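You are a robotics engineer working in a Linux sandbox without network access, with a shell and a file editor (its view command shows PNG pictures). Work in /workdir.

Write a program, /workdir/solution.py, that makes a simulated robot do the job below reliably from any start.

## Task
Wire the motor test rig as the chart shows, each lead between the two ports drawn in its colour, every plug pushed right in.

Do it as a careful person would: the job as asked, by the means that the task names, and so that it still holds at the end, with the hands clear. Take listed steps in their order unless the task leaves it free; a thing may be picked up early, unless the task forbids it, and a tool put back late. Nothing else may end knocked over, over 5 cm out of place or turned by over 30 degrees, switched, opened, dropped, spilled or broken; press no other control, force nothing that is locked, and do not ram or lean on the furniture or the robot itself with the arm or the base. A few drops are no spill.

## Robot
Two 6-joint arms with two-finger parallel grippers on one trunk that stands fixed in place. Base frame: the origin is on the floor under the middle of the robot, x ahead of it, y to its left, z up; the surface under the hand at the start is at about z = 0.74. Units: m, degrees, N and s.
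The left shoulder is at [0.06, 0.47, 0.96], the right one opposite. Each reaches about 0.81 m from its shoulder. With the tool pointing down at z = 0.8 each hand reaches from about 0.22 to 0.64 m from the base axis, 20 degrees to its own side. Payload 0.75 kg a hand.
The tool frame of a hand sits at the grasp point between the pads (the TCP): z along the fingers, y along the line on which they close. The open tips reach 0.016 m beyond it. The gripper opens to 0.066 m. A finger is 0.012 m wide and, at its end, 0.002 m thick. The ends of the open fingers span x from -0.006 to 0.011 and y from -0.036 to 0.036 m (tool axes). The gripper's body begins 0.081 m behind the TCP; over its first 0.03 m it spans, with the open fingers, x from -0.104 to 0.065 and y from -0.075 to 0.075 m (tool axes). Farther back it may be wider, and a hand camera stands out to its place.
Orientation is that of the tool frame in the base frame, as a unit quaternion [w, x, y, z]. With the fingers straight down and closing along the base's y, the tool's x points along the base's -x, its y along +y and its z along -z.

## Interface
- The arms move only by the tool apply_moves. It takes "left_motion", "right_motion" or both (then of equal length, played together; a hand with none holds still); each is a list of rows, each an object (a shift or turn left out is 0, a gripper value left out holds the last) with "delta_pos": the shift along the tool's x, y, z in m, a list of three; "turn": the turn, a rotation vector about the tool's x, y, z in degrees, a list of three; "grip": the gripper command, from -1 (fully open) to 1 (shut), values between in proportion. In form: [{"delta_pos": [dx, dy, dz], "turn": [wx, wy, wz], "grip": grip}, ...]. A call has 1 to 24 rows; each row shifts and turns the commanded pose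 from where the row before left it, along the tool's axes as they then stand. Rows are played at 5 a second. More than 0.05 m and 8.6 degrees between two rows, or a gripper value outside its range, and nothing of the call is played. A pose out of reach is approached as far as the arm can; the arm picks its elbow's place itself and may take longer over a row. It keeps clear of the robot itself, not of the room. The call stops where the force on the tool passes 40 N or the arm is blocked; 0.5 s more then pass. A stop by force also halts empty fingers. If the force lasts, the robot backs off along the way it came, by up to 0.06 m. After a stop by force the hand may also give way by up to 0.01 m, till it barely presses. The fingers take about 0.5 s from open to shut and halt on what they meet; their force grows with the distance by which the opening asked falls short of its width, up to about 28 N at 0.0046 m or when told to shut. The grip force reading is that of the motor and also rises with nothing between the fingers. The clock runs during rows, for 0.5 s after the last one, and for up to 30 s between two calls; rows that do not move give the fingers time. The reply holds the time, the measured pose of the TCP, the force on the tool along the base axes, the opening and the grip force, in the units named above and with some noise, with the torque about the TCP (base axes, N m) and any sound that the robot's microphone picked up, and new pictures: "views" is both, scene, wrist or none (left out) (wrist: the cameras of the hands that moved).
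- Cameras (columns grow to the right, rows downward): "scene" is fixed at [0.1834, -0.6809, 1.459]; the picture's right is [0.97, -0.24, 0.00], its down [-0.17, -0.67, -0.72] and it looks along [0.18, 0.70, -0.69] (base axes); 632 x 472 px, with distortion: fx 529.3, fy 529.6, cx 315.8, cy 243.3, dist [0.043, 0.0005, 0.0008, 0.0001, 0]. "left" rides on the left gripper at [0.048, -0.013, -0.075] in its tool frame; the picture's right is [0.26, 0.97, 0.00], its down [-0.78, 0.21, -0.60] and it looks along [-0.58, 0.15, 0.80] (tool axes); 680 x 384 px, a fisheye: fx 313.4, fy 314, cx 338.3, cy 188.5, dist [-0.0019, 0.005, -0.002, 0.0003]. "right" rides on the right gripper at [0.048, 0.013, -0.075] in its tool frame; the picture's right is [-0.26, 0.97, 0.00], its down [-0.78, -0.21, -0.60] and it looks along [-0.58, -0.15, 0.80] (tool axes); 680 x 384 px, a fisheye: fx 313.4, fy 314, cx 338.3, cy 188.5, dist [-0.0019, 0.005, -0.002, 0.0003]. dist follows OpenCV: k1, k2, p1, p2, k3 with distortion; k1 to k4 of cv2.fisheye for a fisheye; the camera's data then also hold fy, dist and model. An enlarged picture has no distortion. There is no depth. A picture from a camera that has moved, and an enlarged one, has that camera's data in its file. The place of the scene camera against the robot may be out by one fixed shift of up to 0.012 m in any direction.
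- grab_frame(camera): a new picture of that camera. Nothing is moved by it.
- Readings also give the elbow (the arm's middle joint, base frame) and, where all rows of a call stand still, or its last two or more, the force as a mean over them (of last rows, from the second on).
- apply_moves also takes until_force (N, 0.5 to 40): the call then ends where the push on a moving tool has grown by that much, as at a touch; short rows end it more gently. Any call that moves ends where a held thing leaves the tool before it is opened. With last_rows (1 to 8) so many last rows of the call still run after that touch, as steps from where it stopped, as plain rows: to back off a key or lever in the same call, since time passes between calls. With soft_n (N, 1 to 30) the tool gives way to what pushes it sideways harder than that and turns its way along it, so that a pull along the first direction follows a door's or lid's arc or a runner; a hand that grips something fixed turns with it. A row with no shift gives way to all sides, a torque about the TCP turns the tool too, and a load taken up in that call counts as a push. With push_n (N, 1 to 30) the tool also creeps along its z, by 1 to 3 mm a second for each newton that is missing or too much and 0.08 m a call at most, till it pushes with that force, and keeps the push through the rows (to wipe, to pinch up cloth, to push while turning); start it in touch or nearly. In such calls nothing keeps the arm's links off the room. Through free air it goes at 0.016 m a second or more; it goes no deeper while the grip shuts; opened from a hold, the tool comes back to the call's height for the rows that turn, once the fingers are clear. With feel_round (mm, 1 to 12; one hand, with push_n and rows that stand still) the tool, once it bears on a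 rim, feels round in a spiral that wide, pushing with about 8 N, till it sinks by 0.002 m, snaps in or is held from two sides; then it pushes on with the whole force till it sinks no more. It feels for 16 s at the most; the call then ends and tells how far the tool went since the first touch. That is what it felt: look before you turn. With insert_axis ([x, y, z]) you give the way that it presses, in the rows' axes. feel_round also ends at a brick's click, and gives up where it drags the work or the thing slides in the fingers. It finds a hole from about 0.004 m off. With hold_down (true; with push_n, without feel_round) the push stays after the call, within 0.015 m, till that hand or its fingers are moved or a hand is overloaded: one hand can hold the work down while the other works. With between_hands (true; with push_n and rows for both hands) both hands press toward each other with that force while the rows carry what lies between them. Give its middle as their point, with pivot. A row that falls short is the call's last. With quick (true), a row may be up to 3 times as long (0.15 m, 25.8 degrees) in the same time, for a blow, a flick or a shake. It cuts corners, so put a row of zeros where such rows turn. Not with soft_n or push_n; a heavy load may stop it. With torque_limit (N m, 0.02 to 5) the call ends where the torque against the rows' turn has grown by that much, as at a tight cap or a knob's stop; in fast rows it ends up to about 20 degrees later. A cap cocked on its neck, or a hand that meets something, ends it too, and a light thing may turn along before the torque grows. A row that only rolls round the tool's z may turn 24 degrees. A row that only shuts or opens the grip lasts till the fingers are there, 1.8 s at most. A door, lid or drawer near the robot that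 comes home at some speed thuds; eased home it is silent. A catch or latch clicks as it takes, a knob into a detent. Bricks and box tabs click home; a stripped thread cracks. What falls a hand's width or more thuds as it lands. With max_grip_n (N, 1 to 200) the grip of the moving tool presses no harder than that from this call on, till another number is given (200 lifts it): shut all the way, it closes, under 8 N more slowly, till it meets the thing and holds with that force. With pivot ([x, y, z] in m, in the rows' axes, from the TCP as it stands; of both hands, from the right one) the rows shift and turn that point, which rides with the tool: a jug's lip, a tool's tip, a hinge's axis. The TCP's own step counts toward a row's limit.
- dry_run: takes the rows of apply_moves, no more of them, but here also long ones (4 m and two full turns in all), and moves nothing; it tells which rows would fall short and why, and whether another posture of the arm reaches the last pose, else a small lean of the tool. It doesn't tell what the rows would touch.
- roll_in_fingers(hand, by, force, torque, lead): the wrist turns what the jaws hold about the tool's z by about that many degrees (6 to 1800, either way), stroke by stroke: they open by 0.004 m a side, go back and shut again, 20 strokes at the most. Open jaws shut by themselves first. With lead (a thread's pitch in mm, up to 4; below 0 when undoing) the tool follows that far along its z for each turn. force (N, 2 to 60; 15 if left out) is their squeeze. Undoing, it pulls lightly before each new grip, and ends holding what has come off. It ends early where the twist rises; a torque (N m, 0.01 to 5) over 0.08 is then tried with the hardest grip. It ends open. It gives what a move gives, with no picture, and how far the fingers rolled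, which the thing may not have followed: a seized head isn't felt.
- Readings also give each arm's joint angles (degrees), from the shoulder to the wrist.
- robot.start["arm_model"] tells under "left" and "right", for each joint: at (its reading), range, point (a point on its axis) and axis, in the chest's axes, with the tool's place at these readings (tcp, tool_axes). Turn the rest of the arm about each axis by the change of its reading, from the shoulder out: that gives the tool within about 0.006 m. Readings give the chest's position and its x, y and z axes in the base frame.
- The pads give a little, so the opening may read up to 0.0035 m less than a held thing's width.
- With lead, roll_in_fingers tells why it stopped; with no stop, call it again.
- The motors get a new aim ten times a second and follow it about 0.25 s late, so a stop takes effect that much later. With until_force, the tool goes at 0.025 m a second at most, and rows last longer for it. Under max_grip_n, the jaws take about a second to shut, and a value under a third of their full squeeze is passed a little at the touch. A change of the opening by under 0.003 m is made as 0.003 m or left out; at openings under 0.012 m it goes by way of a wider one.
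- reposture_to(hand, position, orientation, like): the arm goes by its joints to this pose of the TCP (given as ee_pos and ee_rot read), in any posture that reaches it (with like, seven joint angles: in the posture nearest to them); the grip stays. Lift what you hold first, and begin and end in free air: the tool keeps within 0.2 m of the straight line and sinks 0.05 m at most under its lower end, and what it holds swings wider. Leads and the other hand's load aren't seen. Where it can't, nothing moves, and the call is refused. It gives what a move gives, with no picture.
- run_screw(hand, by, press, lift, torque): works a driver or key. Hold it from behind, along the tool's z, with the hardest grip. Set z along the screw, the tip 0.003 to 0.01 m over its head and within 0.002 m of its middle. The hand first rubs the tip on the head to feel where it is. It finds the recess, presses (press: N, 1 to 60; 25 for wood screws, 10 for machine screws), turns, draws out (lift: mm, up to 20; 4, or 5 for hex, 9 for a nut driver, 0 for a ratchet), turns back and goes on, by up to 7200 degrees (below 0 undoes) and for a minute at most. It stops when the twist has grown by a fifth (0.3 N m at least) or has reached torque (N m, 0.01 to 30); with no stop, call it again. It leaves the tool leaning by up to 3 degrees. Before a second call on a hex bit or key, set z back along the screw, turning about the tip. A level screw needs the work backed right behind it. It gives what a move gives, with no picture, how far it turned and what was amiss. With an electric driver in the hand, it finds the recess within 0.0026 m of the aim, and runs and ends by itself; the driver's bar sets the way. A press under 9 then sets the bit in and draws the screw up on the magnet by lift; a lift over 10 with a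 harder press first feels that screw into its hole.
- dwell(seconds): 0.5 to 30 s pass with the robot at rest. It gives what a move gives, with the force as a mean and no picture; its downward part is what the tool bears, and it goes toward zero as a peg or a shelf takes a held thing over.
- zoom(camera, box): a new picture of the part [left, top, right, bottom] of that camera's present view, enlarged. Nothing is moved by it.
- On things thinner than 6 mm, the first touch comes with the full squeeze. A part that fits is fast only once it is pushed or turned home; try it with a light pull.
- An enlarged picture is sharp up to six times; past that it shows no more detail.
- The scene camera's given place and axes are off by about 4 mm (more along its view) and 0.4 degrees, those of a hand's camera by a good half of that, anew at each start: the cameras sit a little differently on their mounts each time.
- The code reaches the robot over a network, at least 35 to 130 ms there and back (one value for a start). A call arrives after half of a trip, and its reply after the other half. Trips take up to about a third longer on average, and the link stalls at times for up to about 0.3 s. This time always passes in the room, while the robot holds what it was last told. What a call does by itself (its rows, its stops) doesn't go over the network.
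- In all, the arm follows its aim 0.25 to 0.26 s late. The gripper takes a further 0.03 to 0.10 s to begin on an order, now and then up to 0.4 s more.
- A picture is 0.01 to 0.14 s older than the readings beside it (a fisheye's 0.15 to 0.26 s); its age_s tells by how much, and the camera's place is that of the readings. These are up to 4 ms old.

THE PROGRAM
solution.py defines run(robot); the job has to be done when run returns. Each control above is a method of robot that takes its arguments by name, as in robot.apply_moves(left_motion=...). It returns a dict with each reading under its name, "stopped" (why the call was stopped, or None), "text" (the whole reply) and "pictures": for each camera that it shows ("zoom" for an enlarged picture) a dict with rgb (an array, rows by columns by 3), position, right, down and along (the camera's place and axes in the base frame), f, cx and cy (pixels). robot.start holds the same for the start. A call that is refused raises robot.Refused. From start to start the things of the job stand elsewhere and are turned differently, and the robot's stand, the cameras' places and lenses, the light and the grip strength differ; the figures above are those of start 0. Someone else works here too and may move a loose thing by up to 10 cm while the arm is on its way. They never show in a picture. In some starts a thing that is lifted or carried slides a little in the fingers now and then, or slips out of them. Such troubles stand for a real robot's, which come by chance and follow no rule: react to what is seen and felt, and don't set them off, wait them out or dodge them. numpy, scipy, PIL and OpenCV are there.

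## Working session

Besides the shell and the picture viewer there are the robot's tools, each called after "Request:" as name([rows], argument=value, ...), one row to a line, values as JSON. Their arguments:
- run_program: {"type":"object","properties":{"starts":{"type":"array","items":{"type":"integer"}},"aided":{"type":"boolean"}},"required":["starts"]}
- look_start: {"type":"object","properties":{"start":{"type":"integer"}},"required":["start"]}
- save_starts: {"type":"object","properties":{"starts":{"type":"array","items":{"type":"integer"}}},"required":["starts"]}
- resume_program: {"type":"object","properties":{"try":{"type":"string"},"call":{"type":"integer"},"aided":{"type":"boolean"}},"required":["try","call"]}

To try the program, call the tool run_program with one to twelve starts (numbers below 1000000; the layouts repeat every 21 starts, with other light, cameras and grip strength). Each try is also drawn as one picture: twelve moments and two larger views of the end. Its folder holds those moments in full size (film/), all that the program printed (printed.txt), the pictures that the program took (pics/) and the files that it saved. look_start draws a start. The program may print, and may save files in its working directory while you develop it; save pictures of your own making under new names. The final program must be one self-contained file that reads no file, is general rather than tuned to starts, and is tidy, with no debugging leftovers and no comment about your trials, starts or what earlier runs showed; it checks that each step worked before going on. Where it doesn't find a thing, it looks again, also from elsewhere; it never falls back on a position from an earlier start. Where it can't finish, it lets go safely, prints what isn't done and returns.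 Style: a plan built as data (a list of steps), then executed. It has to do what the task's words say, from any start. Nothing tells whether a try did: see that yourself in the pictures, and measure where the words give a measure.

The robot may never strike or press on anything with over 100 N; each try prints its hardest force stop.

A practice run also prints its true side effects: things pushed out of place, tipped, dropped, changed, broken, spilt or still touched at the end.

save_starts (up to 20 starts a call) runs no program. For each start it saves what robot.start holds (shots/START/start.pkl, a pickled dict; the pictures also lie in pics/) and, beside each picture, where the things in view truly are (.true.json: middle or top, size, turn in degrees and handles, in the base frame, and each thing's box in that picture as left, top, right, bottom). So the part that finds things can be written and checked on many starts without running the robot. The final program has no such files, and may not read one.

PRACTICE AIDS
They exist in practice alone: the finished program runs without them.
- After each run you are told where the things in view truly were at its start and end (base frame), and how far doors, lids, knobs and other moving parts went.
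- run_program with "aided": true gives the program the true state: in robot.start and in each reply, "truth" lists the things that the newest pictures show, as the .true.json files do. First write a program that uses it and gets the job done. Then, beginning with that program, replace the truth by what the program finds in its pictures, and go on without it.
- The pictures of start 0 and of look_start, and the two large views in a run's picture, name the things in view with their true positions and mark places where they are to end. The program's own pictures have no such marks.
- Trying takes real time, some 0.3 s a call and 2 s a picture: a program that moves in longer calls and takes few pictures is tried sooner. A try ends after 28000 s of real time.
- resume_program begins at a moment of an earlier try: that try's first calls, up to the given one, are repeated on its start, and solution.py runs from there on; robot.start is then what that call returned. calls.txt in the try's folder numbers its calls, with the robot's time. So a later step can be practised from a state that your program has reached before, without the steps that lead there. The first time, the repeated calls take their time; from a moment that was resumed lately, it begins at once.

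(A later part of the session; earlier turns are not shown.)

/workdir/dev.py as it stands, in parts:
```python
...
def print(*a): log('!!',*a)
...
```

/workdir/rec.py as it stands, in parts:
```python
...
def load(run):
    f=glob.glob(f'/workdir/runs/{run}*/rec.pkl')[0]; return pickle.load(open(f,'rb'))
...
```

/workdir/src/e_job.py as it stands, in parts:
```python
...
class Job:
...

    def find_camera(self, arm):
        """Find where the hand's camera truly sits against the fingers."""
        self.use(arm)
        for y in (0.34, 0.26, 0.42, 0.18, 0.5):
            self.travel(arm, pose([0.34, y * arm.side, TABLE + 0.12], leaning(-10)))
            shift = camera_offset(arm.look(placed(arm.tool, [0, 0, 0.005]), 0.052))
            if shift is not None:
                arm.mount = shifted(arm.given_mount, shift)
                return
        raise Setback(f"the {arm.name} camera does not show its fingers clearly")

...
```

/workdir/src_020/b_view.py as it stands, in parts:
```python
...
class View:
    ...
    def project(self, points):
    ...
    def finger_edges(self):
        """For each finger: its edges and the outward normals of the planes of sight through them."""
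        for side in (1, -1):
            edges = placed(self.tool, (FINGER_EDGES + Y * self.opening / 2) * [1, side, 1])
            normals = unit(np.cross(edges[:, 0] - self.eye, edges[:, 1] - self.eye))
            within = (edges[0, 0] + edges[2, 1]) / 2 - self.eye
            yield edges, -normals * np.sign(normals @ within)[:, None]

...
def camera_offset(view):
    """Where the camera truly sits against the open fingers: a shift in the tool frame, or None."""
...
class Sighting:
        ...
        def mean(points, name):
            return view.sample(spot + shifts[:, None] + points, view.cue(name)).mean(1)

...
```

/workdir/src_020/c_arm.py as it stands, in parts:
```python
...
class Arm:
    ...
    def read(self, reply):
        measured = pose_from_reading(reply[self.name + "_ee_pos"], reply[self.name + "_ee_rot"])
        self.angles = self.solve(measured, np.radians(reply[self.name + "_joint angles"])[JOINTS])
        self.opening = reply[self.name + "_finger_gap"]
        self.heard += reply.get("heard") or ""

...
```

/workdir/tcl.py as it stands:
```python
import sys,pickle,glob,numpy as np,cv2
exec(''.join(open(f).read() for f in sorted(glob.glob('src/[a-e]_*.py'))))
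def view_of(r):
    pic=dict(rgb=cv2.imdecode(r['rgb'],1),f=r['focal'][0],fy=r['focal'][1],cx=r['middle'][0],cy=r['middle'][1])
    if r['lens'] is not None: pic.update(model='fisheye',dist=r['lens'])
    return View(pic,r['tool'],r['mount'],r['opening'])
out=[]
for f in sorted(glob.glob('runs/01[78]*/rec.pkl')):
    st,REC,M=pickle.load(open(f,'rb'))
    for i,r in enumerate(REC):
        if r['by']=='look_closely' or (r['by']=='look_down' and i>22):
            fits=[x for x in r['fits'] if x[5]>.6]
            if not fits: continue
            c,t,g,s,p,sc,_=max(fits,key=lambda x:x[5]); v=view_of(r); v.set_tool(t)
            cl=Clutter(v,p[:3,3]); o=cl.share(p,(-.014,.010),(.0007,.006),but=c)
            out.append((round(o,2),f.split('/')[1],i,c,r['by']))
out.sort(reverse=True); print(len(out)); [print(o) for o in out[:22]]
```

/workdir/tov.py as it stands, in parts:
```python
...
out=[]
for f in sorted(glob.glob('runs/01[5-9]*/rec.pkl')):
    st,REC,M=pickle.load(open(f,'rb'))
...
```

View /workdir/v/a.png

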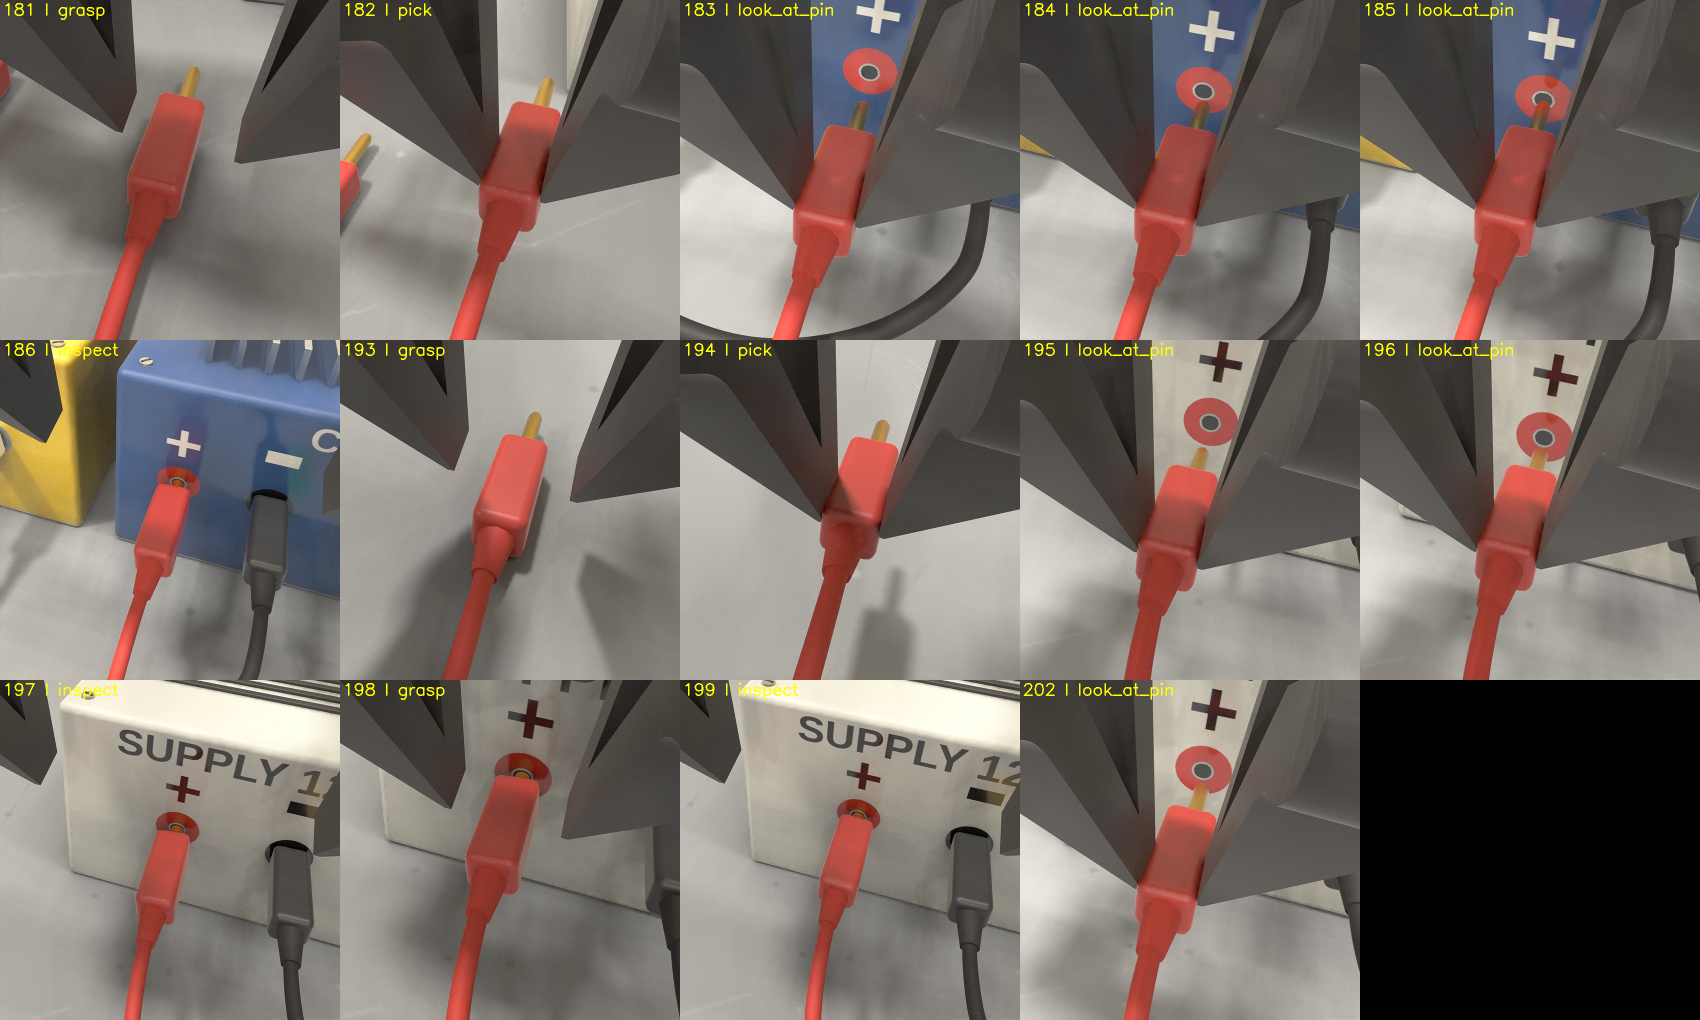

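```bash
cd /workdir && cat > tco.py <<'EOF'
exec(open('tcl.py').read().split('out=[]')[0])
from plot import grid as G
import re
class R: pass
ims=[];rows=[]
for f in sorted(glob.glob('runs/01[5-9]*/rec.pkl')+glob.glob('runs/02*/rec.pkl')):
    st,REC,M=pickle.load(open(f,'rb'))
    L=open(f.replace('rec.pkl','log.txt')).read()
    for i,r in enumerate(REC):
        if r['by']=='find_camera':
            v=view_of(r); s=camera_offset(v)
            ys=[float(m[1]) for m in re.finditer(r'pick '+r['arm']+r'.*\n(?:.*style.*\n)?.* hold \[\s*\S+\s+(\S+)',L)]
            rows.append((f.split('/')[1],i,r['arm'],None if s is None else (s*1000).round(1),np.round(np.median(ys),1) if ys else None,round(r['opening'],4)))
            if '020_start55' in f:
                im=v.rgb[:,:,::-1].copy()
                for e,n in v.finger_edges():
                    for a,b in e:
                        for p in v.project(a+np.linspace(0,1,20)[:,None]*(b-a)): cv2.circle(im,tuple(p.round().astype(int)),1,(255,0,255),-1)
                ims.append(im)
for r in rows:
    if r[3] is None or abs(r[4] or 0)>.45 or np.abs(r[3]).max()>3.5: print(r)
a=np.array([r[3] for r in rows if r[3] is not None]); print(len(rows),a.mean(0),a.std(0))
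G(ims,2,'v/a.png')
EOF
python3 tco.py
```

```text
('016_start1', 0, 'right', array([ 4.3, -1.8, -5.9]), np.float64(-0.2), 0.066)
('016_start7', 6, 'left', array([-1.4,  0.9,  3.7]), np.float64(0.3), 0.066)
('016_start8', 6, 'left', array([-6.7,  0. ,  1.7]), np.float64(0.3), 0.066)
('017_start13', 6, 'left', None, np.float64(0.2), 0.066)
('018_start17', 0, 'right', array([-0.6,  2.2, -4.9]), np.float64(-0.3), 0.0659)
('018_start18', 0, 'right', array([ 1.7, -1.3, -4.9]), np.float64(-0.1), 0.066)
('018_start18', 8, 'left', array([ 1.2, -1.9, -4.1]), np.float64(0.2), 0.066)
('018_start19', 0, 'right', array([-0.8,  5.2, -0. ]), np.float64(-0.3), 0.0659)
('018_start19', 6, 'left', array([ 2.7, -0.9, -4.6]), np.float64(0.3), 0.0659)
('018_start32', 0, 'right', array([ 3. ,  1.7, -3.7]), np.float64(-0.2), 0.066)
('018_start36', 0, 'right', array([-3.9, -0.4,  3.5]), np.float64(-0.2), 0.0659)
('019_start44', 0, 'right', array([ 4.1, -0.4, -4.8]), np.float64(-0.2), 0.066)
('019_start47', 0, 'right', array([-2. , -5.5, -1.2]), np.float64(-0.1), 0.066)
('019_start48', 8, 'left', array([-3.6,  0.3,  0.4]), np.float64(0.2), 0.0659)
('020_start53', 6, 'left', array([-4. ,  1.2,  0.8]), np.float64(0.2), 0.0659)
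('020_start54', 0, 'right', array([ 5.5,  0.8, -2.3]), np.float64(-0.2), 0.066)
('020_start55', 6, 'left', array([ 0.9,  0.6, -6. ]), np.float64(-2.4), 0.066)
('020_start57', 6, 'left', array([ 0.3, -0.3, -3.8]), np.float64(0.4), 0.066)
('020_start58', 0, 'right', array([ 3.7,  2.1, -1. ]), np.float64(-0.2), 0.0659)
('020_start61', 0, 'right', array([-4.6, -0.5, -3.8]), np.float64(-0.3), 0.0659)
85 [-0.28928571  0.35238095 -0.84761905] [2.22287983 1.57355196 2.01367209]
```

View /workdir/v/a.png

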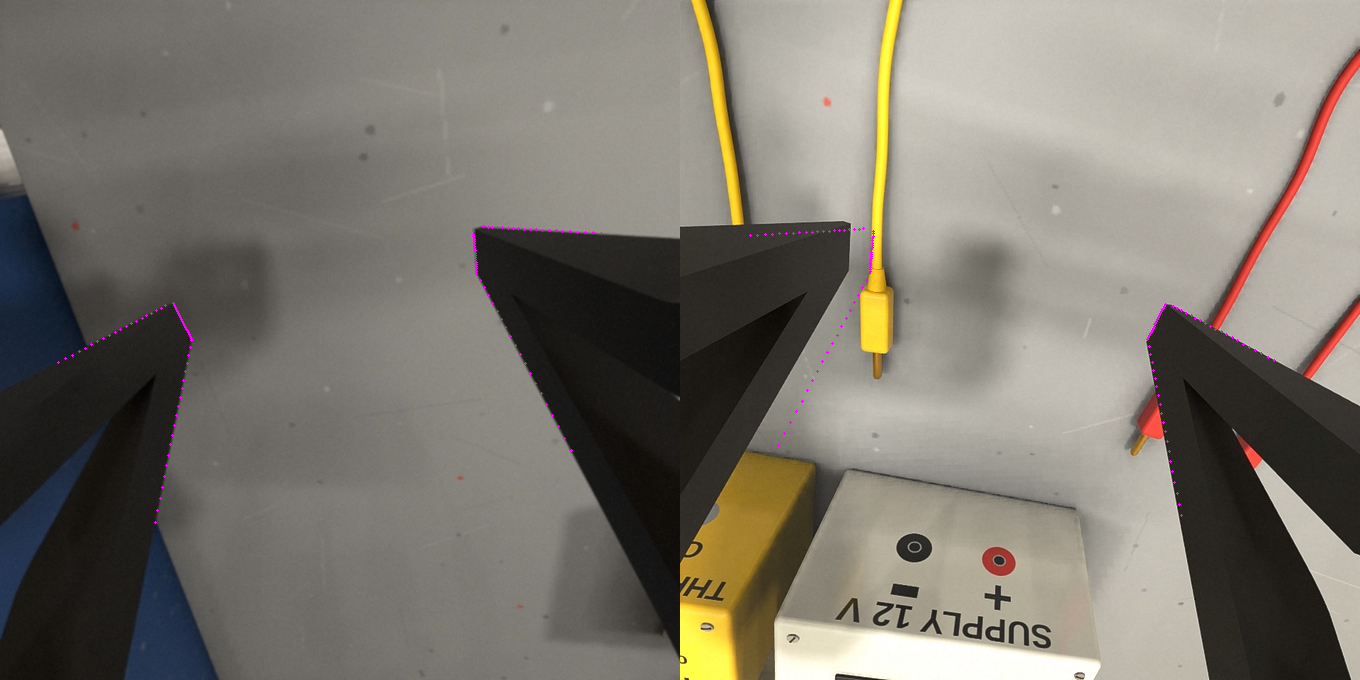

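```bash
cd /workdir && wc -l src/*.py && cat src/a_base.py && cat src/b_view.py
```

```text
  179 src/a_base.py
  458 src/b_view.py
  311 src/c_arm.py
   36 src/d_chart.py
  762 src/e_job.py
   40 src/f_plan.py
 1786 total
"""Wire the motor test rig as its chart shows.

The hand cameras do all the seeing. The rings round the ports serve as landmarks, from
which the rig's place and the arms' joint errors are estimated together. Each plug is
found by its colour and outline, gripped by its body, measured in the fingers, lined up
with its port by sight and pushed until it snaps in; then it is looked at from above. A
lead is hoisted clear of the others before its first plug goes in, so that it comes to
lie on top of them.

Lengths are in m and forces in N. Joint angles and rotation vectors are in radians, other
angles in degrees. A pose is a 4 x 4 matrix.
"""
import itertools
from collections import Counter
from dataclasses import dataclass, replace

import cv2
import numpy as np

X, Y, Z = np.eye(3)
TABLE = 0.74
COLOURS = ("red", "black", "white", "yellow", "green", "blue")

# The ports from left to right: name, distance to the right of the controller's middle,
# colour of the box.
PORTS = (
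    ("SUPPLY +", -0.293, "white"), ("SUPPLY -", -0.253, "white"), ("THROTTLE OUT", -0.158, "yellow"),
    ("CONTROLLER +", -0.0825, "blue"), ("CONTROLLER -", -0.0495, "blue"), ("CONTROLLER IN", -0.0165, "blue"),
    ("CONTROLLER A", 0.0165, "blue"), ("CONTROLLER B", 0.0495, "blue"), ("CONTROLLER C", 0.0825, "blue"),
    ("MOTOR U", 0.165, "dark"), ("MOTOR V", 0.198, "dark"), ("MOTOR W", 0.231, "dark"),
)
PORT_ACROSS = np.array([port[1] for port in PORTS])
PORT_HEIGHT = TABLE + 0.045
RING_RADIUS = 0.008

# A plug's frame sits in the middle of its body, with x along the pin.
BODY_HALF_LENGTH = 0.014
BODY_HALF_WIDTH = 0.006
BODY_ROUNDING = 0.002
SLEEVE_LENGTH = 0.010

# Outline of a fingertip (tool frame, from the inner face of the +y finger): up the front
# edge, across the end, and up the outer rear edge.
FINGER_EDGES = np.array([
    [[-0.0161, 0.004, -0.024], [-0.0017, 0.0, 0.0158]],
    [[-0.0017, 0.0, 0.0158], [0.008, 0.0, 0.016]],
    [[0.008, 0.002, 0.016], [0.013, 0.013, -0.009]],
])
# Sections through a finger: z, x of its front and of its back, thickness.
FINGER_SECTIONS = np.array([(-0.05, -0.026, 0.025, 0.032), (-0.02, -0.015, 0.015, 0.018),
                            (0.0, -0.008, 0.011, 0.009), (0.016, -0.002, 0.008, 0.002)])
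FULL_OPENING = 0.066


class Setback(Exception):
    """A step did not work; it may be tried again."""


class Snag(Setback):
    """The hand, or the lead that it holds, may be caught on something."""


# ---------------------------------------------------------------- geometry

def unit(v):
    return v / np.linalg.norm(v, axis=-1, keepdims=True)


def ramp(x, zero, one):
    return np.clip((x - zero) / (one - zero), 0, 1)


def rotation(vector):
    return cv2.Rodrigues(np.asarray(vector, float))[0]


def rotation_vector(matrix):
    axis = 0.5 * np.array([matrix[2, 1] - matrix[1, 2], matrix[0, 2] - matrix[2, 0], matrix[1, 0] - matrix[0, 1]])
    sine, cosine = np.linalg.norm(axis), (np.trace(matrix) - 1) / 2
    if cosine < -0.99:
        return cv2.Rodrigues(np.ascontiguousarray(matrix))[0].ravel()
    return axis * np.arctan2(sine, cosine) / max(sine, 1e-15)


def about(axis, degrees):
    return rotation(axis * np.radians(degrees))


def pose(position=(0, 0, 0), axes=np.eye(3)):
    result = np.eye(4)
    result[:3, :3], result[:3, 3] = axes, position
    return result


def pose_from_reading(position, quaternion):
    sine = np.linalg.norm(quaternion[1:])
    angle = 2 * np.arctan2(sine, quaternion[0])
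    return pose(position, rotation(np.array(quaternion[1:]) * angle / max(sine, 1e-15)))


def quaternion_of(frame):
    turn = rotation_vector(frame[:3, :3])
    angle = np.linalg.norm(turn)
    return [float(np.cos(angle / 2)), *(turn * np.sin(angle / 2) / max(angle, 1e-15)).tolist()]


def inverse(frame):
    return pose(-frame[:3, :3].T @ frame[:3, 3], frame[:3, :3].T)


def placed(frame, points):
    return np.asarray(points) @ frame[:3, :3].T + frame[:3, 3]


def shifted(frame, shift):
    return pose(frame[:3, 3] + shift, frame[:3, :3])


def difference(target, frame):
    """Shift and turn (base axes) that take a frame to the target."""
    return np.r_[target[:3, 3] - frame[:3, 3], rotation_vector(target[:3, :3] @ frame[:3, :3].T)]


def nudged(frame, step):
    return pose(frame[:3, 3] + step[:3], rotation(step[3:]) @ frame[:3, :3])


def distance(a, b):
    return np.linalg.norm(a[:3, 3] - b[:3, 3])


def leaning(pitch):
    """Tool axes with the fingers down, leaning towards +x by so many degrees."""
    return about(Y, -pitch) @ np.diag([-1.0, 1.0, -1.0])


def grid(first, second, reach_first, reach_second, step):
    a, b = np.meshgrid(np.arange(-reach_first, reach_first + 1e-9, step),
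                       np.arange(-reach_second, reach_second + 1e-9, step))
    return a.reshape(-1, 1) * first + b.reshape(-1, 1) * second


def outline(eye, corners, radius, step):
    """Silhouette of a rounded convex solid: points on it and their outward normals."""
    ahead = unit(corners.mean(0) - eye)
    side = unit(np.cross(ahead, [0.3, 0.5, 0.1]))
    flat = (corners - eye) @ np.c_[side, np.cross(ahead, side)] / ((corners - eye) @ ahead)[:, None]
    hull = corners[cv2.convexHull(flat.astype(np.float32) * 1000, returnPoints=False)[:, 0]]
    following = np.roll(hull, -1, 0)
    sight = unit(hull - eye)
    normals = unit(np.cross(following - eye, hull - eye))
    before = np.roll(normals, 1, 0)
    round_corner = np.cross(sight, before)
    lengths = np.linalg.norm(np.cross(following - hull, sight), axis=1)
    bends = np.arccos(np.clip((normals * before).sum(1), -1, 1))
    points, outward = [], []
    for i in range(len(hull)):
        count = round(lengths[i] / step)
        t = (np.arange(count)[:, None] + 0.5) / max(count, 1)
        points.append(hull[i] + t * (following[i] - hull[i]))
        outward.append(np.tile(normals[i], (count, 1)))
        count = round(1.5 * bends[i] * radius / step)
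        t = (np.arange(count)[:, None] + 0.5) / max(count, 1) * bends[i]
        points.append(np.tile(hull[i], (count, 1)))
        outward.append(before[i] * np.cos(t) + round_corner[i] * np.sin(t))
    outward = np.concatenate(outward)
    return np.concatenate(points) + outward * radius, outward


def robust_solution(rows, offsets, weights, scale, prior, prior_offset):
    """Least squares that gives little weight to offsets more than `scale` off the fit."""
    solution = np.zeros(rows.shape[1])
    for widen in (4, 2, 1, 1, 1, 1):
        kept = weights / (1 + ((offsets - rows @ solution) / (scale * widen)) ** 2) ** 2
        information = rows.T @ (rows * kept[:, None])
        solution = np.linalg.solve(information + prior, rows.T @ (kept * offsets) + prior @ prior_offset)
    return solution, information


# ---------------------------------------------------------------- pictures

class View:
    """A picture of a hand camera, with the pose and opening of the hand that took it."""

    def __init__(self, picture, tool, mount, opening):
        self.rgb = picture["rgb"]
        self.focal = np.array([picture["f"], picture.get("fy", picture["f"])])
        self.middle = np.array([picture["cx"], picture["cy"]])
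        self.lens = np.array(picture["dist"]) if picture.get("model") == "fisheye" else None
        self.mount, self.opening = mount, opening
        self.set_tool(tool)
        self.smooth = cv2.GaussianBlur(self.rgb.astype(np.float32), (0, 0), 0.8)
        self.lab = cv2.cvtColor(self.smooth / 255, cv2.COLOR_RGB2Lab)
        self.cues = {}

    def set_tool(self, tool):
        self.tool = tool
        camera = tool @ self.mount
        self.eye, self.axes = camera[:3, 3], camera[:3, :3]

    def project(self, points):
        local = (np.asarray(points) - self.eye) @ self.axes
        if self.lens is None:
            flat = local[..., :2] / np.maximum(local[..., 2:], 1e-3)
        else:
            radius = np.hypot(local[..., 0], local[..., 1]) + 1e-12
            angle = np.arctan2(radius, local[..., 2])
            bent = angle * np.polyval(np.r_[self.lens[::-1], 1], angle ** 2)
            flat = local[..., :2] * (bent / radius)[..., None]
        return flat * self.focal + self.middle

    def sample(self, points, image):
        pixels = self.project(points).astype(np.float32)
        count = pixels.size // 2
        table = np.zeros((count // 1024 + 1, 1024, 2), np.float32)
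        table.reshape(-1, 2)[:count] = pixels.reshape(-1, 2)
        values = cv2.remap(image, table, None, cv2.INTER_LINEAR, borderMode=cv2.BORDER_REPLICATE)
        return values.reshape((-1,) + image.shape[2:])[:count].reshape(pixels.shape[:-1] + image.shape[2:])

    def pixel_size(self, point):
        return np.linalg.norm(point - self.eye) / self.focal[0]

    def finger_edges(self):
        """For each finger: its edges and the outward normals of the planes of sight through them."""
        for side in (1, -1):
            edges = placed(self.tool, (FINGER_EDGES + Y * self.opening / 2) * [1, side, 1])
            normals = unit(np.cross(edges[:, 0] - self.eye, edges[:, 1] - self.eye))
            within = (edges[0, 0] + edges[2, 1]) / 2 - self.eye
            yield edges, -normals * np.sign(normals @ within)[:, None]

    def shows(self, points, margin=0.006):
        """Which points lie in the picture and clear of the fingers by that angle."""
        pixels, sight = self.project(points), unit(points - self.eye)
        seen = (pixels > 3).all(-1) & (pixels < np.array(self.rgb.shape[1::-1]) - 4).all(-1)
        seen &= sight @ self.axes[:, 2] > 0.5
        for _, normals in self.finger_edges():
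            seen &= (sight @ normals.T).max(-1) > margin
        return seen

    def table_colour(self):
        spots = grid(X, Y, 0.12, 0.2, 0.004) + [self.tool[0, 3] - 0.03, self.tool[1, 3], TABLE]
        colours = self.sample(spots[self.shows(spots, 0.03)], self.smooth) + 3
        colours = colours[colours.min(1) > 0.62 * colours.max(1)]
        if len(colours) < 20:
            return np.full(3, 160.0)
        light = colours.sum(1)
        return np.median(colours[light >= 0.6 * np.percentile(light, 85)], 0)

    def cue(self, name):
        """An image that is about 1 higher on things of that colour than on the table."""
        if not self.cues:
            relative = (self.smooth + 3) / self.table_colour().astype(np.float32)
            r, g, b = cv2.split(relative)
            top = np.maximum(np.maximum(r, g), b)
            light, scale = np.log((r + g + b) / 3), top + 0.08
            warmth = (g - b) / np.maximum(r - b, 0.02)
            self.cues = {
                "red": ramp((r - g) / scale, 0.15, 0.4) * ramp(warmth, 0.45, 0.25),
                "yellow": ramp((np.minimum(r, g) - b) / scale, 0.08, 0.28) * ramp(warmth, 0.4, 0.6),
                "green": ramp((g - np.maximum(r, b)) / scale, 0.08, 0.28),
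                "blue": ramp((b - r) / scale, 0.15, 0.45) * ramp((b - g) / scale, 0.0, 0.15),
                "white": light / 0.3,
                "black": -light / 0.5,
                "brass": ramp((r - b) / scale, 0.1, 0.35) * ramp(warmth, 0.2, 0.4),
                "plain": ramp((top - np.minimum(np.minimum(r, g), b)) / scale, 0.4, 0.22),
            }
        return self.cues[name]

    def edge_offsets(self, points, normals, span, contrast=None):
        """How far along each normal the sharpest edge lies, and its step in colour.

        `contrast(inside, outside)` rates from 0 to 1 how well a pair of places suits the edge sought.
        """
        pixel = self.pixel_size(points.mean(0))
        step = max(span / 20, 0.5 * pixel)
        count = int(span / step) + 3
        places = points[:, None] + normals[:, None] * (np.arange(-count, count + 1) * step)[:, None]
        colours = self.sample(places, self.lab) * [1, 1.5, 1.5]
        slope = np.linalg.norm(colours[:, 2:] - colours[:, :-2], axis=-1)
        rated = slope
        if contrast:
            apart = normals[:, None] * max(2 * pixel, 1.5 * step)
            rated = slope * contrast(places[:, 1:-1] - apart, places[:, 1:-1] + apart)
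        row = np.arange(len(points))
        best = rated[:, 2:-2].argmax(1) + 2
        strength = rated[row, best] * max(1, pixel / step)
        best += np.stack([slope[row, best + k] for k in (-1, 0, 1)]).argmax(0) - 1
        low, peak, high = (slope[row, best + k] for k in (-1, 0, 1))
        fraction = np.clip(0.5 * (low - high) / np.minimum(low - 2 * peak + high, -1e-6), -1, 1)
        return (best + 1 - count + fraction) * step, strength


def camera_offset(view):
    """Where the camera truly sits against the open fingers: a shift in the tool frame, or None."""
    nominal, shade = view.mount, -np.log(view.lab[..., 0] + 5)
    shift = np.zeros(3)

    def darker_inside(inside, outside):
        return ramp(view.sample(inside, shade) - view.sample(outside, shade), 0, 0.4)

    for span in (0.007, 0.005, 0.003, 0.0015, 0.001):
        t = np.linspace(0.12, 0.88, 14)[:, None]
        lines = [(a + t * (b - a), np.tile(normal, (len(t), 1)))
                 for edges, normals in view.finger_edges() for (a, b), normal in zip(edges, normals)]
        points, normals = map(np.concatenate, zip(*lines))
        offsets, _ = view.edge_offsets(points, normals, span, darker_inside)
        rows = -normals @ view.tool[:3, :3]
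        change, _ = robust_solution(rows, offsets, np.ones(len(rows)), span / 3, np.eye(3) * 0.01, -shift)
        shift += change
        view.mount = shifted(nominal, shift)
        view.set_tool(view.tool)
    return shift if np.mean(np.abs(offsets - rows @ change) < 0.0005) > 0.75 else None


# ---------------------------------------------------------------- plugs

@dataclass
class Sighting:
    pose: np.ndarray
    score: float


def pin_size(colour):
    """Length and radius of the pin; the signal lead has a smaller one."""
    return (0.014, 0.00175) if colour == "white" else (0.016, 0.002)


def pin_tip(colour):
    return X * (BODY_HALF_LENGTH + pin_size(colour)[0])


def plug_solids(eye, plug, colour, step):
    """Silhouettes of the body, pin, sleeve and start of the cord."""
    length, radius = pin_size(colour)
    half = np.array([BODY_HALF_LENGTH, BODY_HALF_WIDTH, BODY_HALF_WIDTH]) - BODY_ROUNDING
    turn = np.linspace(0, 2 * np.pi, 12, endpoint=False)
    circle, rear = np.c_[0 * turn, np.cos(turn), np.sin(turn)], -X * BODY_HALF_LENGTH
    solids = (
        (np.array(list(itertools.product((-1, 1), repeat=3))) * half, BODY_ROUNDING),
        (np.array([-rear, -rear + X * (length - radius)]), radius),
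        (np.r_[rear + 0.0043 * circle, rear - X * SLEEVE_LENGTH + 0.0027 * circle], 0.0),
        (np.array([rear, rear - X * 0.025]), 0.0022),
    )
    return [outline(eye, placed(plug, corners), rounding, step) for corners, rounding in solids]


def clear_of(eye, solids, points, margin):
    clear = np.ones(points.shape[:-1], bool)
< truncated lines 357-368 >
...)
    return map(np.concatenate, zip(*parts))


def fit_plug(view, colour, guess, spread, spans=(0.0025, 0.002, 0.0015, 0.001, 0.0007)):
    """Fit the plug's outline to the edges in the picture.

    `spread` is how far it may be from the guess, along and about its own axes. The score is
    the share of the outline that has an edge.
    """
    own_axes = np.kron(np.eye(2), guess[:3, :3])
    pixel = view.pixel_size(guess[:3, 3])
    prior = own_axes @ np.diag((max(0.0004, 2 * pixel) / np.array(spread)) ** 2) @ own_axes.T
    plug = guess
    for span in spans:
        span = max(span, 2.5 * pixel)
        points, normals, part = plug_outline(view, plug, colour)
        if len(points) < 25:
            return Sighting(plug, 0.0)

        def contrast(inside, outside):
            body, pin = (view.sample(inside, view.cue(name)) - view.sample(outside, view.cue(name))
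                         for name in (colour, "brass"))
            if colour in ("white", "black"):
                body = 2 * np.maximum(body, -0.25 * body)
            return ramp(np.where(part[:, None] == 1, pin, body), -0.1, 0.5)

        offsets, strength = view.edge_offsets(points, normals, span, contrast)
        weights = ramp(strength, 0.5, 4) * np.where(part == 2, 0.4, 1)
        rows = np.c_[normals, np.cross(points - plug[:3, 3], normals)]
        step, _ = robust_solution(rows, offsets, weights, span / 3, prior, difference(guess, plug))
        plug = nudged(plug, step)
    matched = (np.abs(offsets - rows @ step) < max(0.0003, pixel)) & (strength > 1.5)
    return Sighting(plug, matched.mean())


def plug_spots(view, colour, centre, reach):
    """Places on the table where a patch of the colour is about as wide as a plug."""
    count = round(2 * reach / 0.001) + 1
    spots = (grid(X, Y, reach, reach, 0.001) + [centre[0], centre[1], TABLE + BODY_HALF_WIDTH]).reshape(count, count, 3)
    seen = view.shows(spots, 0.015) & (unit(spots - view.eye)[..., 2] < -0.35)
    cue = np.where(seen, view.sample(spots, view.cue(colour)), -1).astype(np.float32)
    if colour in ("white", "black"):
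        cue[~seen] = 9
        disc = cv2.getStructuringElement(cv2.MORPH_ELLIPSE, (35, 35))
        cue = cv2.morphologyEx(cue, cv2.MORPH_TOPHAT, disc) * view.sample(spots, view.cue("plain"))
    found = []
    for level in (0.4, 0.8):
        depth = cv2.distanceTransform(((cue > level) & seen).astype(np.uint8), cv2.DIST_L2, 5)
        depth = cv2.GaussianBlur(depth, (0, 0), 3)
        for i, j in np.argwhere((depth == cv2.dilate(depth, np.ones((13, 13)))) & (depth > 2.3) & (depth < 13)):
            if all(np.linalg.norm(spots[i, j] - other) > 0.008 for other in found):
                found.append(spots[i, j])
    return found


def match_plug(view, colour, spot, headings, shifts):
    """The best of these headings and shifts for a plug that lies flat near the spot."""
    sight = spot - view.eye
    smear = sight * [1, 1, 0] / abs(sight[2]) * (BODY_HALF_WIDTH - 0.001)
    along, across = np.array([-0.009, -0.003, 0.003, 0.009]), np.array([-0.0048, 0.0048])
    sides = [(np.c_[along, 0 * along + s * BODY_HALF_WIDTH], s * Y) for s in (1, -1)]
    sides += [(np.c_[0 * across + s * BODY_HALF_LENGTH, across], s * X) for s in (1, -1)]
    best = Sighting(None, -1.0)
    for heading in headings:
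        axes = about(Z, heading)

        def mean(points, name):
            return view.sample(spot + shifts[:, None] + points, view.cue(name)).mean(1)

        def on_axis(*positions):
            return np.outer(positions, axes[:, 0])

        steps = []
        for edge, normal in sides:
            normal = axes @ normal
            edge = edge @ axes[:, :2].T + smear * np.sign(smear @ normal)
            steps.append(np.clip(mean(edge - 0.0025 * normal, colour) - mean(edge + 0.0025 * normal, colour), -1, 1))
        fill = mean(on_axis(-0.01, -0.005, 0, 0.005, 0.01), "plain" if colour in ("white", "black") else colour)
        pin = mean(on_axis(0.021, 0.024, 0.026), "brass") - mean(on_axis(0.034, 0.038), "brass")
        cord = np.clip(mean(on_axis(-0.022, -0.028, -0.034), colour) - mean(on_axis(0.034, 0.038), colour), -1, 1)
        scores = fill * (0.4 * np.mean(steps, 0) + 0.2 * np.minimum(*steps[:2]) + 0.25 * pin + 0.15 * cord)
        if scores.max() > best.score:
            best = Sighting(pose(spot + shifts[scores.argmax()], axes), scores.max())
    return best


def heading_of(frame):
    return np.degrees(np.arctan2(frame[1, 0], frame[0, 0]))


LYING_SPREAD = (0.005, 0.005, 0.003, 0.12, 0.08, 0.2)


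def fit_lying_plug(view, colour, flat):
    """Fit a plug that lies at about that pose, on the table or tilted on a cord."""
    best = fit_plug(view, colour, flat, LYING_SPREAD)
    if 0.3 < best.score < 0.72:
        raised = shifted(flat, (view.eye - flat[:3, 3]) * 0.003 / (view.eye[2] - flat[2, 3]))
        tilts = about(Y, 0), about(Y, 13), about(Y, -13), about(X, 25), about(X, -25)
        slid = [flat @ pose(X * along) for along in (0.006, -0.006)]
        for guess in slid + [raised @ pose(axes=tilt) for tilt in tilts]:
            other = fit_plug(view, colour, guess, LYING_SPREAD)
            if other.score - 0.05 > best.score:
                best = Sighting(other.pose, other.score - 0.05)
    return best


def find_plugs(view, colour, spots, expected=()):
    """The plugs of that colour at these spots or as expected, best first. The outline tells which end is the pin."""
    guesses, found, distinct = list(expected), [], []
    for spot in spots:
        first = match_plug(view, colour, spot, range(0, 360, 15), grid(X, Y, 0.008, 0.008, 0.002))
        for turn in (0, 180) if first.score > 0.25 else ():
            headings = heading_of(first.pose) + turn + np.arange(-9, 10, 3)
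            guesses.append(match_plug(view, colour, first.pose[:3, 3], headings, grid(X, Y, 0.002, 0.002, 0.001)))
    for guess in guesses:
        fitted = fit_lying_plug(view, colour, guess.pose)
        found.append(Sighting(fitted.pose, 0.7 * fitted.score + 0.3 * guess.score))
    for plug in sorted(found, key=lambda plug: -plug.score):
        if all(distance(plug.pose, other.pose) > 0.011 for other in distinct):
            distinct.append(plug)
    return distinct


def overlaid_share(view, colour, plug):
    """The share of a plug's top that is hidden by the cord of another lead."""
    top = placed(plug, grid(X, Y, 0.012, 0.003, 0.001) + 0.005 * Z)
    top = top[view.shows(top, 0.01)]
    if colour in ("white", "black"):
        dark = view.sample(top, view.cue("black"))
        foreign = (view.sample(top, view.cue("plain")) < 0.2) | (dark > 1.6 if colour == "white" else dark < 0.3)
    else:
        foreign = view.sample(top, view.cue(colour)) < 0.3
    return foreign.sum() / max(len(top), 40)


class Clutter:
    """Maps of the cords and plugs of each colour that lie on the table round a point."""
    REACH, CELL = 0.16, 0.001
    UNSEEN = 0.15  # how covered a place counts that the picture does not show

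    def __init__(self, view, centre):
        self.middle = np.array(centre[:2])
        self.count = round(2 * self.REACH / self.CELL) + 1
        spots = grid(X, Y, self.REACH, self.REACH, self.CELL) + [*self.middle, TABLE + 0.002]
        spots = spots.reshape(self.count, self.count, 3)
        seen = view.shows(spots, 0.02)
        self.maps = {}
        for colour in COLOURS:
            cue = view.sample(spots, view.cue(colour))
            if colour in ("white", "black"):
                disc = cv2.getStructuringElement(cv2.MORPH_ELLIPSE, (19, 19))
                ridge = cv2.morphologyEx(np.where(seen, cue, 9).astype(np.float32), cv2.MORPH_TOPHAT, disc)
                usual = cv2.medianBlur(np.clip(128 + 25 * cue, 0, 255).astype(np.uint8), 41) / 25 - 128 / 25
                cue = 0.55 * np.minimum(ridge, cue - usual) * view.sample(spots, view.cue("plain"))
            things = cv2.morphologyEx((cue > 0.5).astype(np.uint8), cv2.MORPH_OPEN, np.ones((2, 2)))
            self.maps[colour] = np.where(seen, things, self.UNSEEN)

    def share(self, plug, along, across, but=None):
        """The share of two strips, left and right of a plug's axis, that is covered by any colour but one."""
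        strip = grid(X, Y, np.ptp(along) / 2, np.ptp(across) / 2, 0.0015) + [np.mean(along), np.mean(across), 0]
        points = placed(plug, np.r_[strip, strip * [1, -1, 1]])
        cells = ((points[:, :2] - self.middle + self.REACH) / self.CELL).round().astype(int)
        columns, rows = np.clip(cells, 0, self.count - 1).T
        return np.max([self.maps[colour][rows, columns] for colour in COLOURS if colour != but], 0).mean()

    def round_plug(self, place, but):
        """How much would be in the way of a plug laid at about that place and of fingers beside it."""
        return self.share(place, (-0.02, 0.024), (0, 0.021), but) + self.share(place, (-0.036, 0.04), (0, 0.039), but)


# ---------------------------------------------------------------- port rings

def ring_candidates(view):
    """Ring-like patches on upright planes ahead: (score, direction, box colour, is it red)."""
    radius = np.hypot(*np.mgrid[-14:15, -14:15])
    bands = [((radius >= a) & (radius <= b)).astype(np.float32) for a, b in ((0, 1.5), (4, 6.6), (9.8, 11.5))]
    y, z = np.meshgrid(np.arange(0.6, -0.45, -0.001), np.arange(0.86, 0.71, -0.001))
    found = []
    for x in (0.44, 0.47, 0.5, 0.535, 0.57, 0.61):
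        points = np.stack([0 * y + x, y, z], -1)
        colours = view.sample(points, view.lab)
        hole, ring, panel = (cv2.filter2D(colours, -1, band / band.sum()) for band in bands)
        unevenness = sum(cv2.filter2D((colours ** 2).sum(-1), -1, band / band.sum()) - (mean ** 2).sum(-1)
                         for band, mean in zip(bands[1:], (ring, panel)))
        holed = np.maximum(ramp((ring - hole)[..., 0] / (ring[..., 0] + 5), 0, 0.15), (panel - ring)[..., 0] > 5)
        score = np.linalg.norm(ring - panel, axis=-1) / np.sqrt(np.maximum(unevenness, 0) + 6) * holed
        score *= view.shows(points) & (unit(points - view.eye)[..., 0] > 0.4)
        for i, j in np.argwhere((score == cv2.dilate(score, np.ones((9, 9)))) & (score > 2.8)):
            light, _, yellowness = panel[i, j]
            box = "blue" if yellowness < -10 else "yellow" if yellowness > 30 else "white" if light > 50 else "dark"
            found.append((score[i, j], unit(points[i, j] - view.eye), box, ring[i, j, 1] > 20))
    distinct = []
    for candidate in sorted(found, key=lambda candidate: -candidate[0]):
        if all(np.linalg.norm(candidate[1] - other[1]) > 0.025 for other in distinct):
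            distinct.append(candidate)
    return distinct[:18]


def find_port_row(view, expected, tolerance):
    """Match the row of ports to the ring-like patches: their places, not far off the expected ones, or None."""
    candidates = ring_candidates(view)
    if len(candidates) < 4:
        return None
    sight = np.array([candidate[1] for candidate in candidates])
    worth = np.array([[min(score, 5) * (box == port_box) * (red == name.endswith("+")) for name, _, port_box in PORTS]
                      for score, _, box, red in candidates])
    guesses = [(a, i, b, j, turn) for (a, i), (b, j) in itertools.product(np.argwhere(worth > 0), repeat=2)
               if j > i and sight[a] @ sight[b] < 0.999 for turn in range(-16, 17, 2)]
    if not guesses:
        return None
    a, i, b, j, turn = np.array(guesses).T
    normal = unit(np.cross(sight[a], sight[b]))
    along = np.c_[np.sin(np.radians(turn)), -np.cos(np.radians(turn)), 0 * turn]
    tilt = (along * normal).sum(1)
    along = unit(along - normal * tilt[:, None])
    reach = ((np.cross(sight[b], along) * normal).sum(1) * (PORT_ACROSS[j] - PORT_ACROSS[i])
             / (np.cross(sight[a], sight[b]) * normal).sum(1))
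    rows = (sight[a] * reach[:, None])[:, None] + (PORT_ACROSS - PORT_ACROSS[i][:, None])[..., None] * along[:, None]
    rows = rows[(np.abs(tilt) < 0.17) & (reach > 0) & (np.abs(view.eye[2] + rows[:, 5, 2] - PORT_HEIGHT) < 0.05)]
    nearest = np.linalg.norm(expected - view.eye, axis=1).argmin()
    rows = rows[np.linalg.norm(np.cross(unit(rows[:, nearest]), expected[nearest] - view.eye), axis=1) < tolerance]
    if not len(rows):
        return None
    miss = np.sqrt(np.maximum((rows ** 2).sum(-1, keepdims=True) - (rows @ sight.T) ** 2, 0))
    support = (worth.T * ramp(miss, 0.005, 0.001)).max(2).sum(1)
    return view.eye + rows[support.argmax()] if support.max() > 22 else None


def measure_ring(view, centre, axes, search, solids=()):
    """Find a port's ring near that place, on a panel with these axes: centre and covariance, or None."""
    turn = np.linspace(0, 2 * np.pi, 90, endpoint=False)
    spokes = np.outer(np.cos(turn), axes[:, 1]) + np.outer(np.sin(turn), axes[:, 2])
    sight = unit(centre - view.eye)
    pixel = view.pixel_size(centre)
    blur = pixel / max(sight @ axes[:, 0], 0.1)
    if blur > 0.0022:
        return None

    def visible(points):
        return view.shows(points, 0.01) & clear_of(view.eye, solids, points, 0.001)

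    shifts = grid(axes[:, 1], axes[:, 2], search, search, 0.0005)
    rim = centre + shifts[:, None] + spokes[::2] * RING_RADIUS
    apart = spokes[::2] * max(0.0007, 1.2 * blur)
    seen = visible(rim)[..., None]
    steps = (view.sample(rim - apart, view.lab) - view.sample(rim + apart, view.lab)) * seen
    mean = steps.sum(1) / np.maximum(seen.sum(1), 1)
    scatter = (((steps - mean[:, None]) * seen) ** 2).sum((1, 2)) / np.maximum(seen.sum((1, 2)), 1)
    score = np.linalg.norm(mean, axis=1) / np.sqrt(scatter + 16) * np.sqrt(seen.mean((1, 2)))
    if score.max() < 0.7:
        return None
    start = centre = centre + shifts[score.argmax()]
    tint = view.lab @ (unit(mean[score.argmax()]) / np.linalg.norm(mean[score.argmax()])).astype(np.float32)

    def contrast(inside, outside):
        return ramp(view.sample(inside, tint) - view.sample(outside, tint), 0, 0.6)

    for span in (0.0015, 0.001, 0.0007):
        span = max(span, 2 * pixel)
        points = centre + spokes * RING_RADIUS
        seen = visible(points)
        if seen.mean() < 0.3:
            return None
        normals = unit(np.cross(np.cross(axes[:, 0], spokes[seen]), points[seen] - view.eye))
        offsets, strength = view.edge_offsets(points[seen], normals, span, contrast)
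        shift, information = robust_solution(normals, offsets, ramp(strength, 0.3, 2), span / 3,
                                             np.eye(3) * (pixel / 0.01) ** 2, start - centre)
        centre = centre + shift
    matched = np.abs(offsets - normals @ shift) < max(0.0002, 0.7 * pixel)
    if matched.mean() < 0.7 or matched.sum() < 25:
        return None
    floor = np.eye(3) * (0.0001 ** 2 + (0.15 * pixel) ** 2)
    floor += np.outer(sight, sight) * (0.008 * np.linalg.norm(centre - view.eye)) ** 2
    return centre, np.linalg.inv(information + 1e-6 * np.eye(3)) * pixel ** 2 + floor
```

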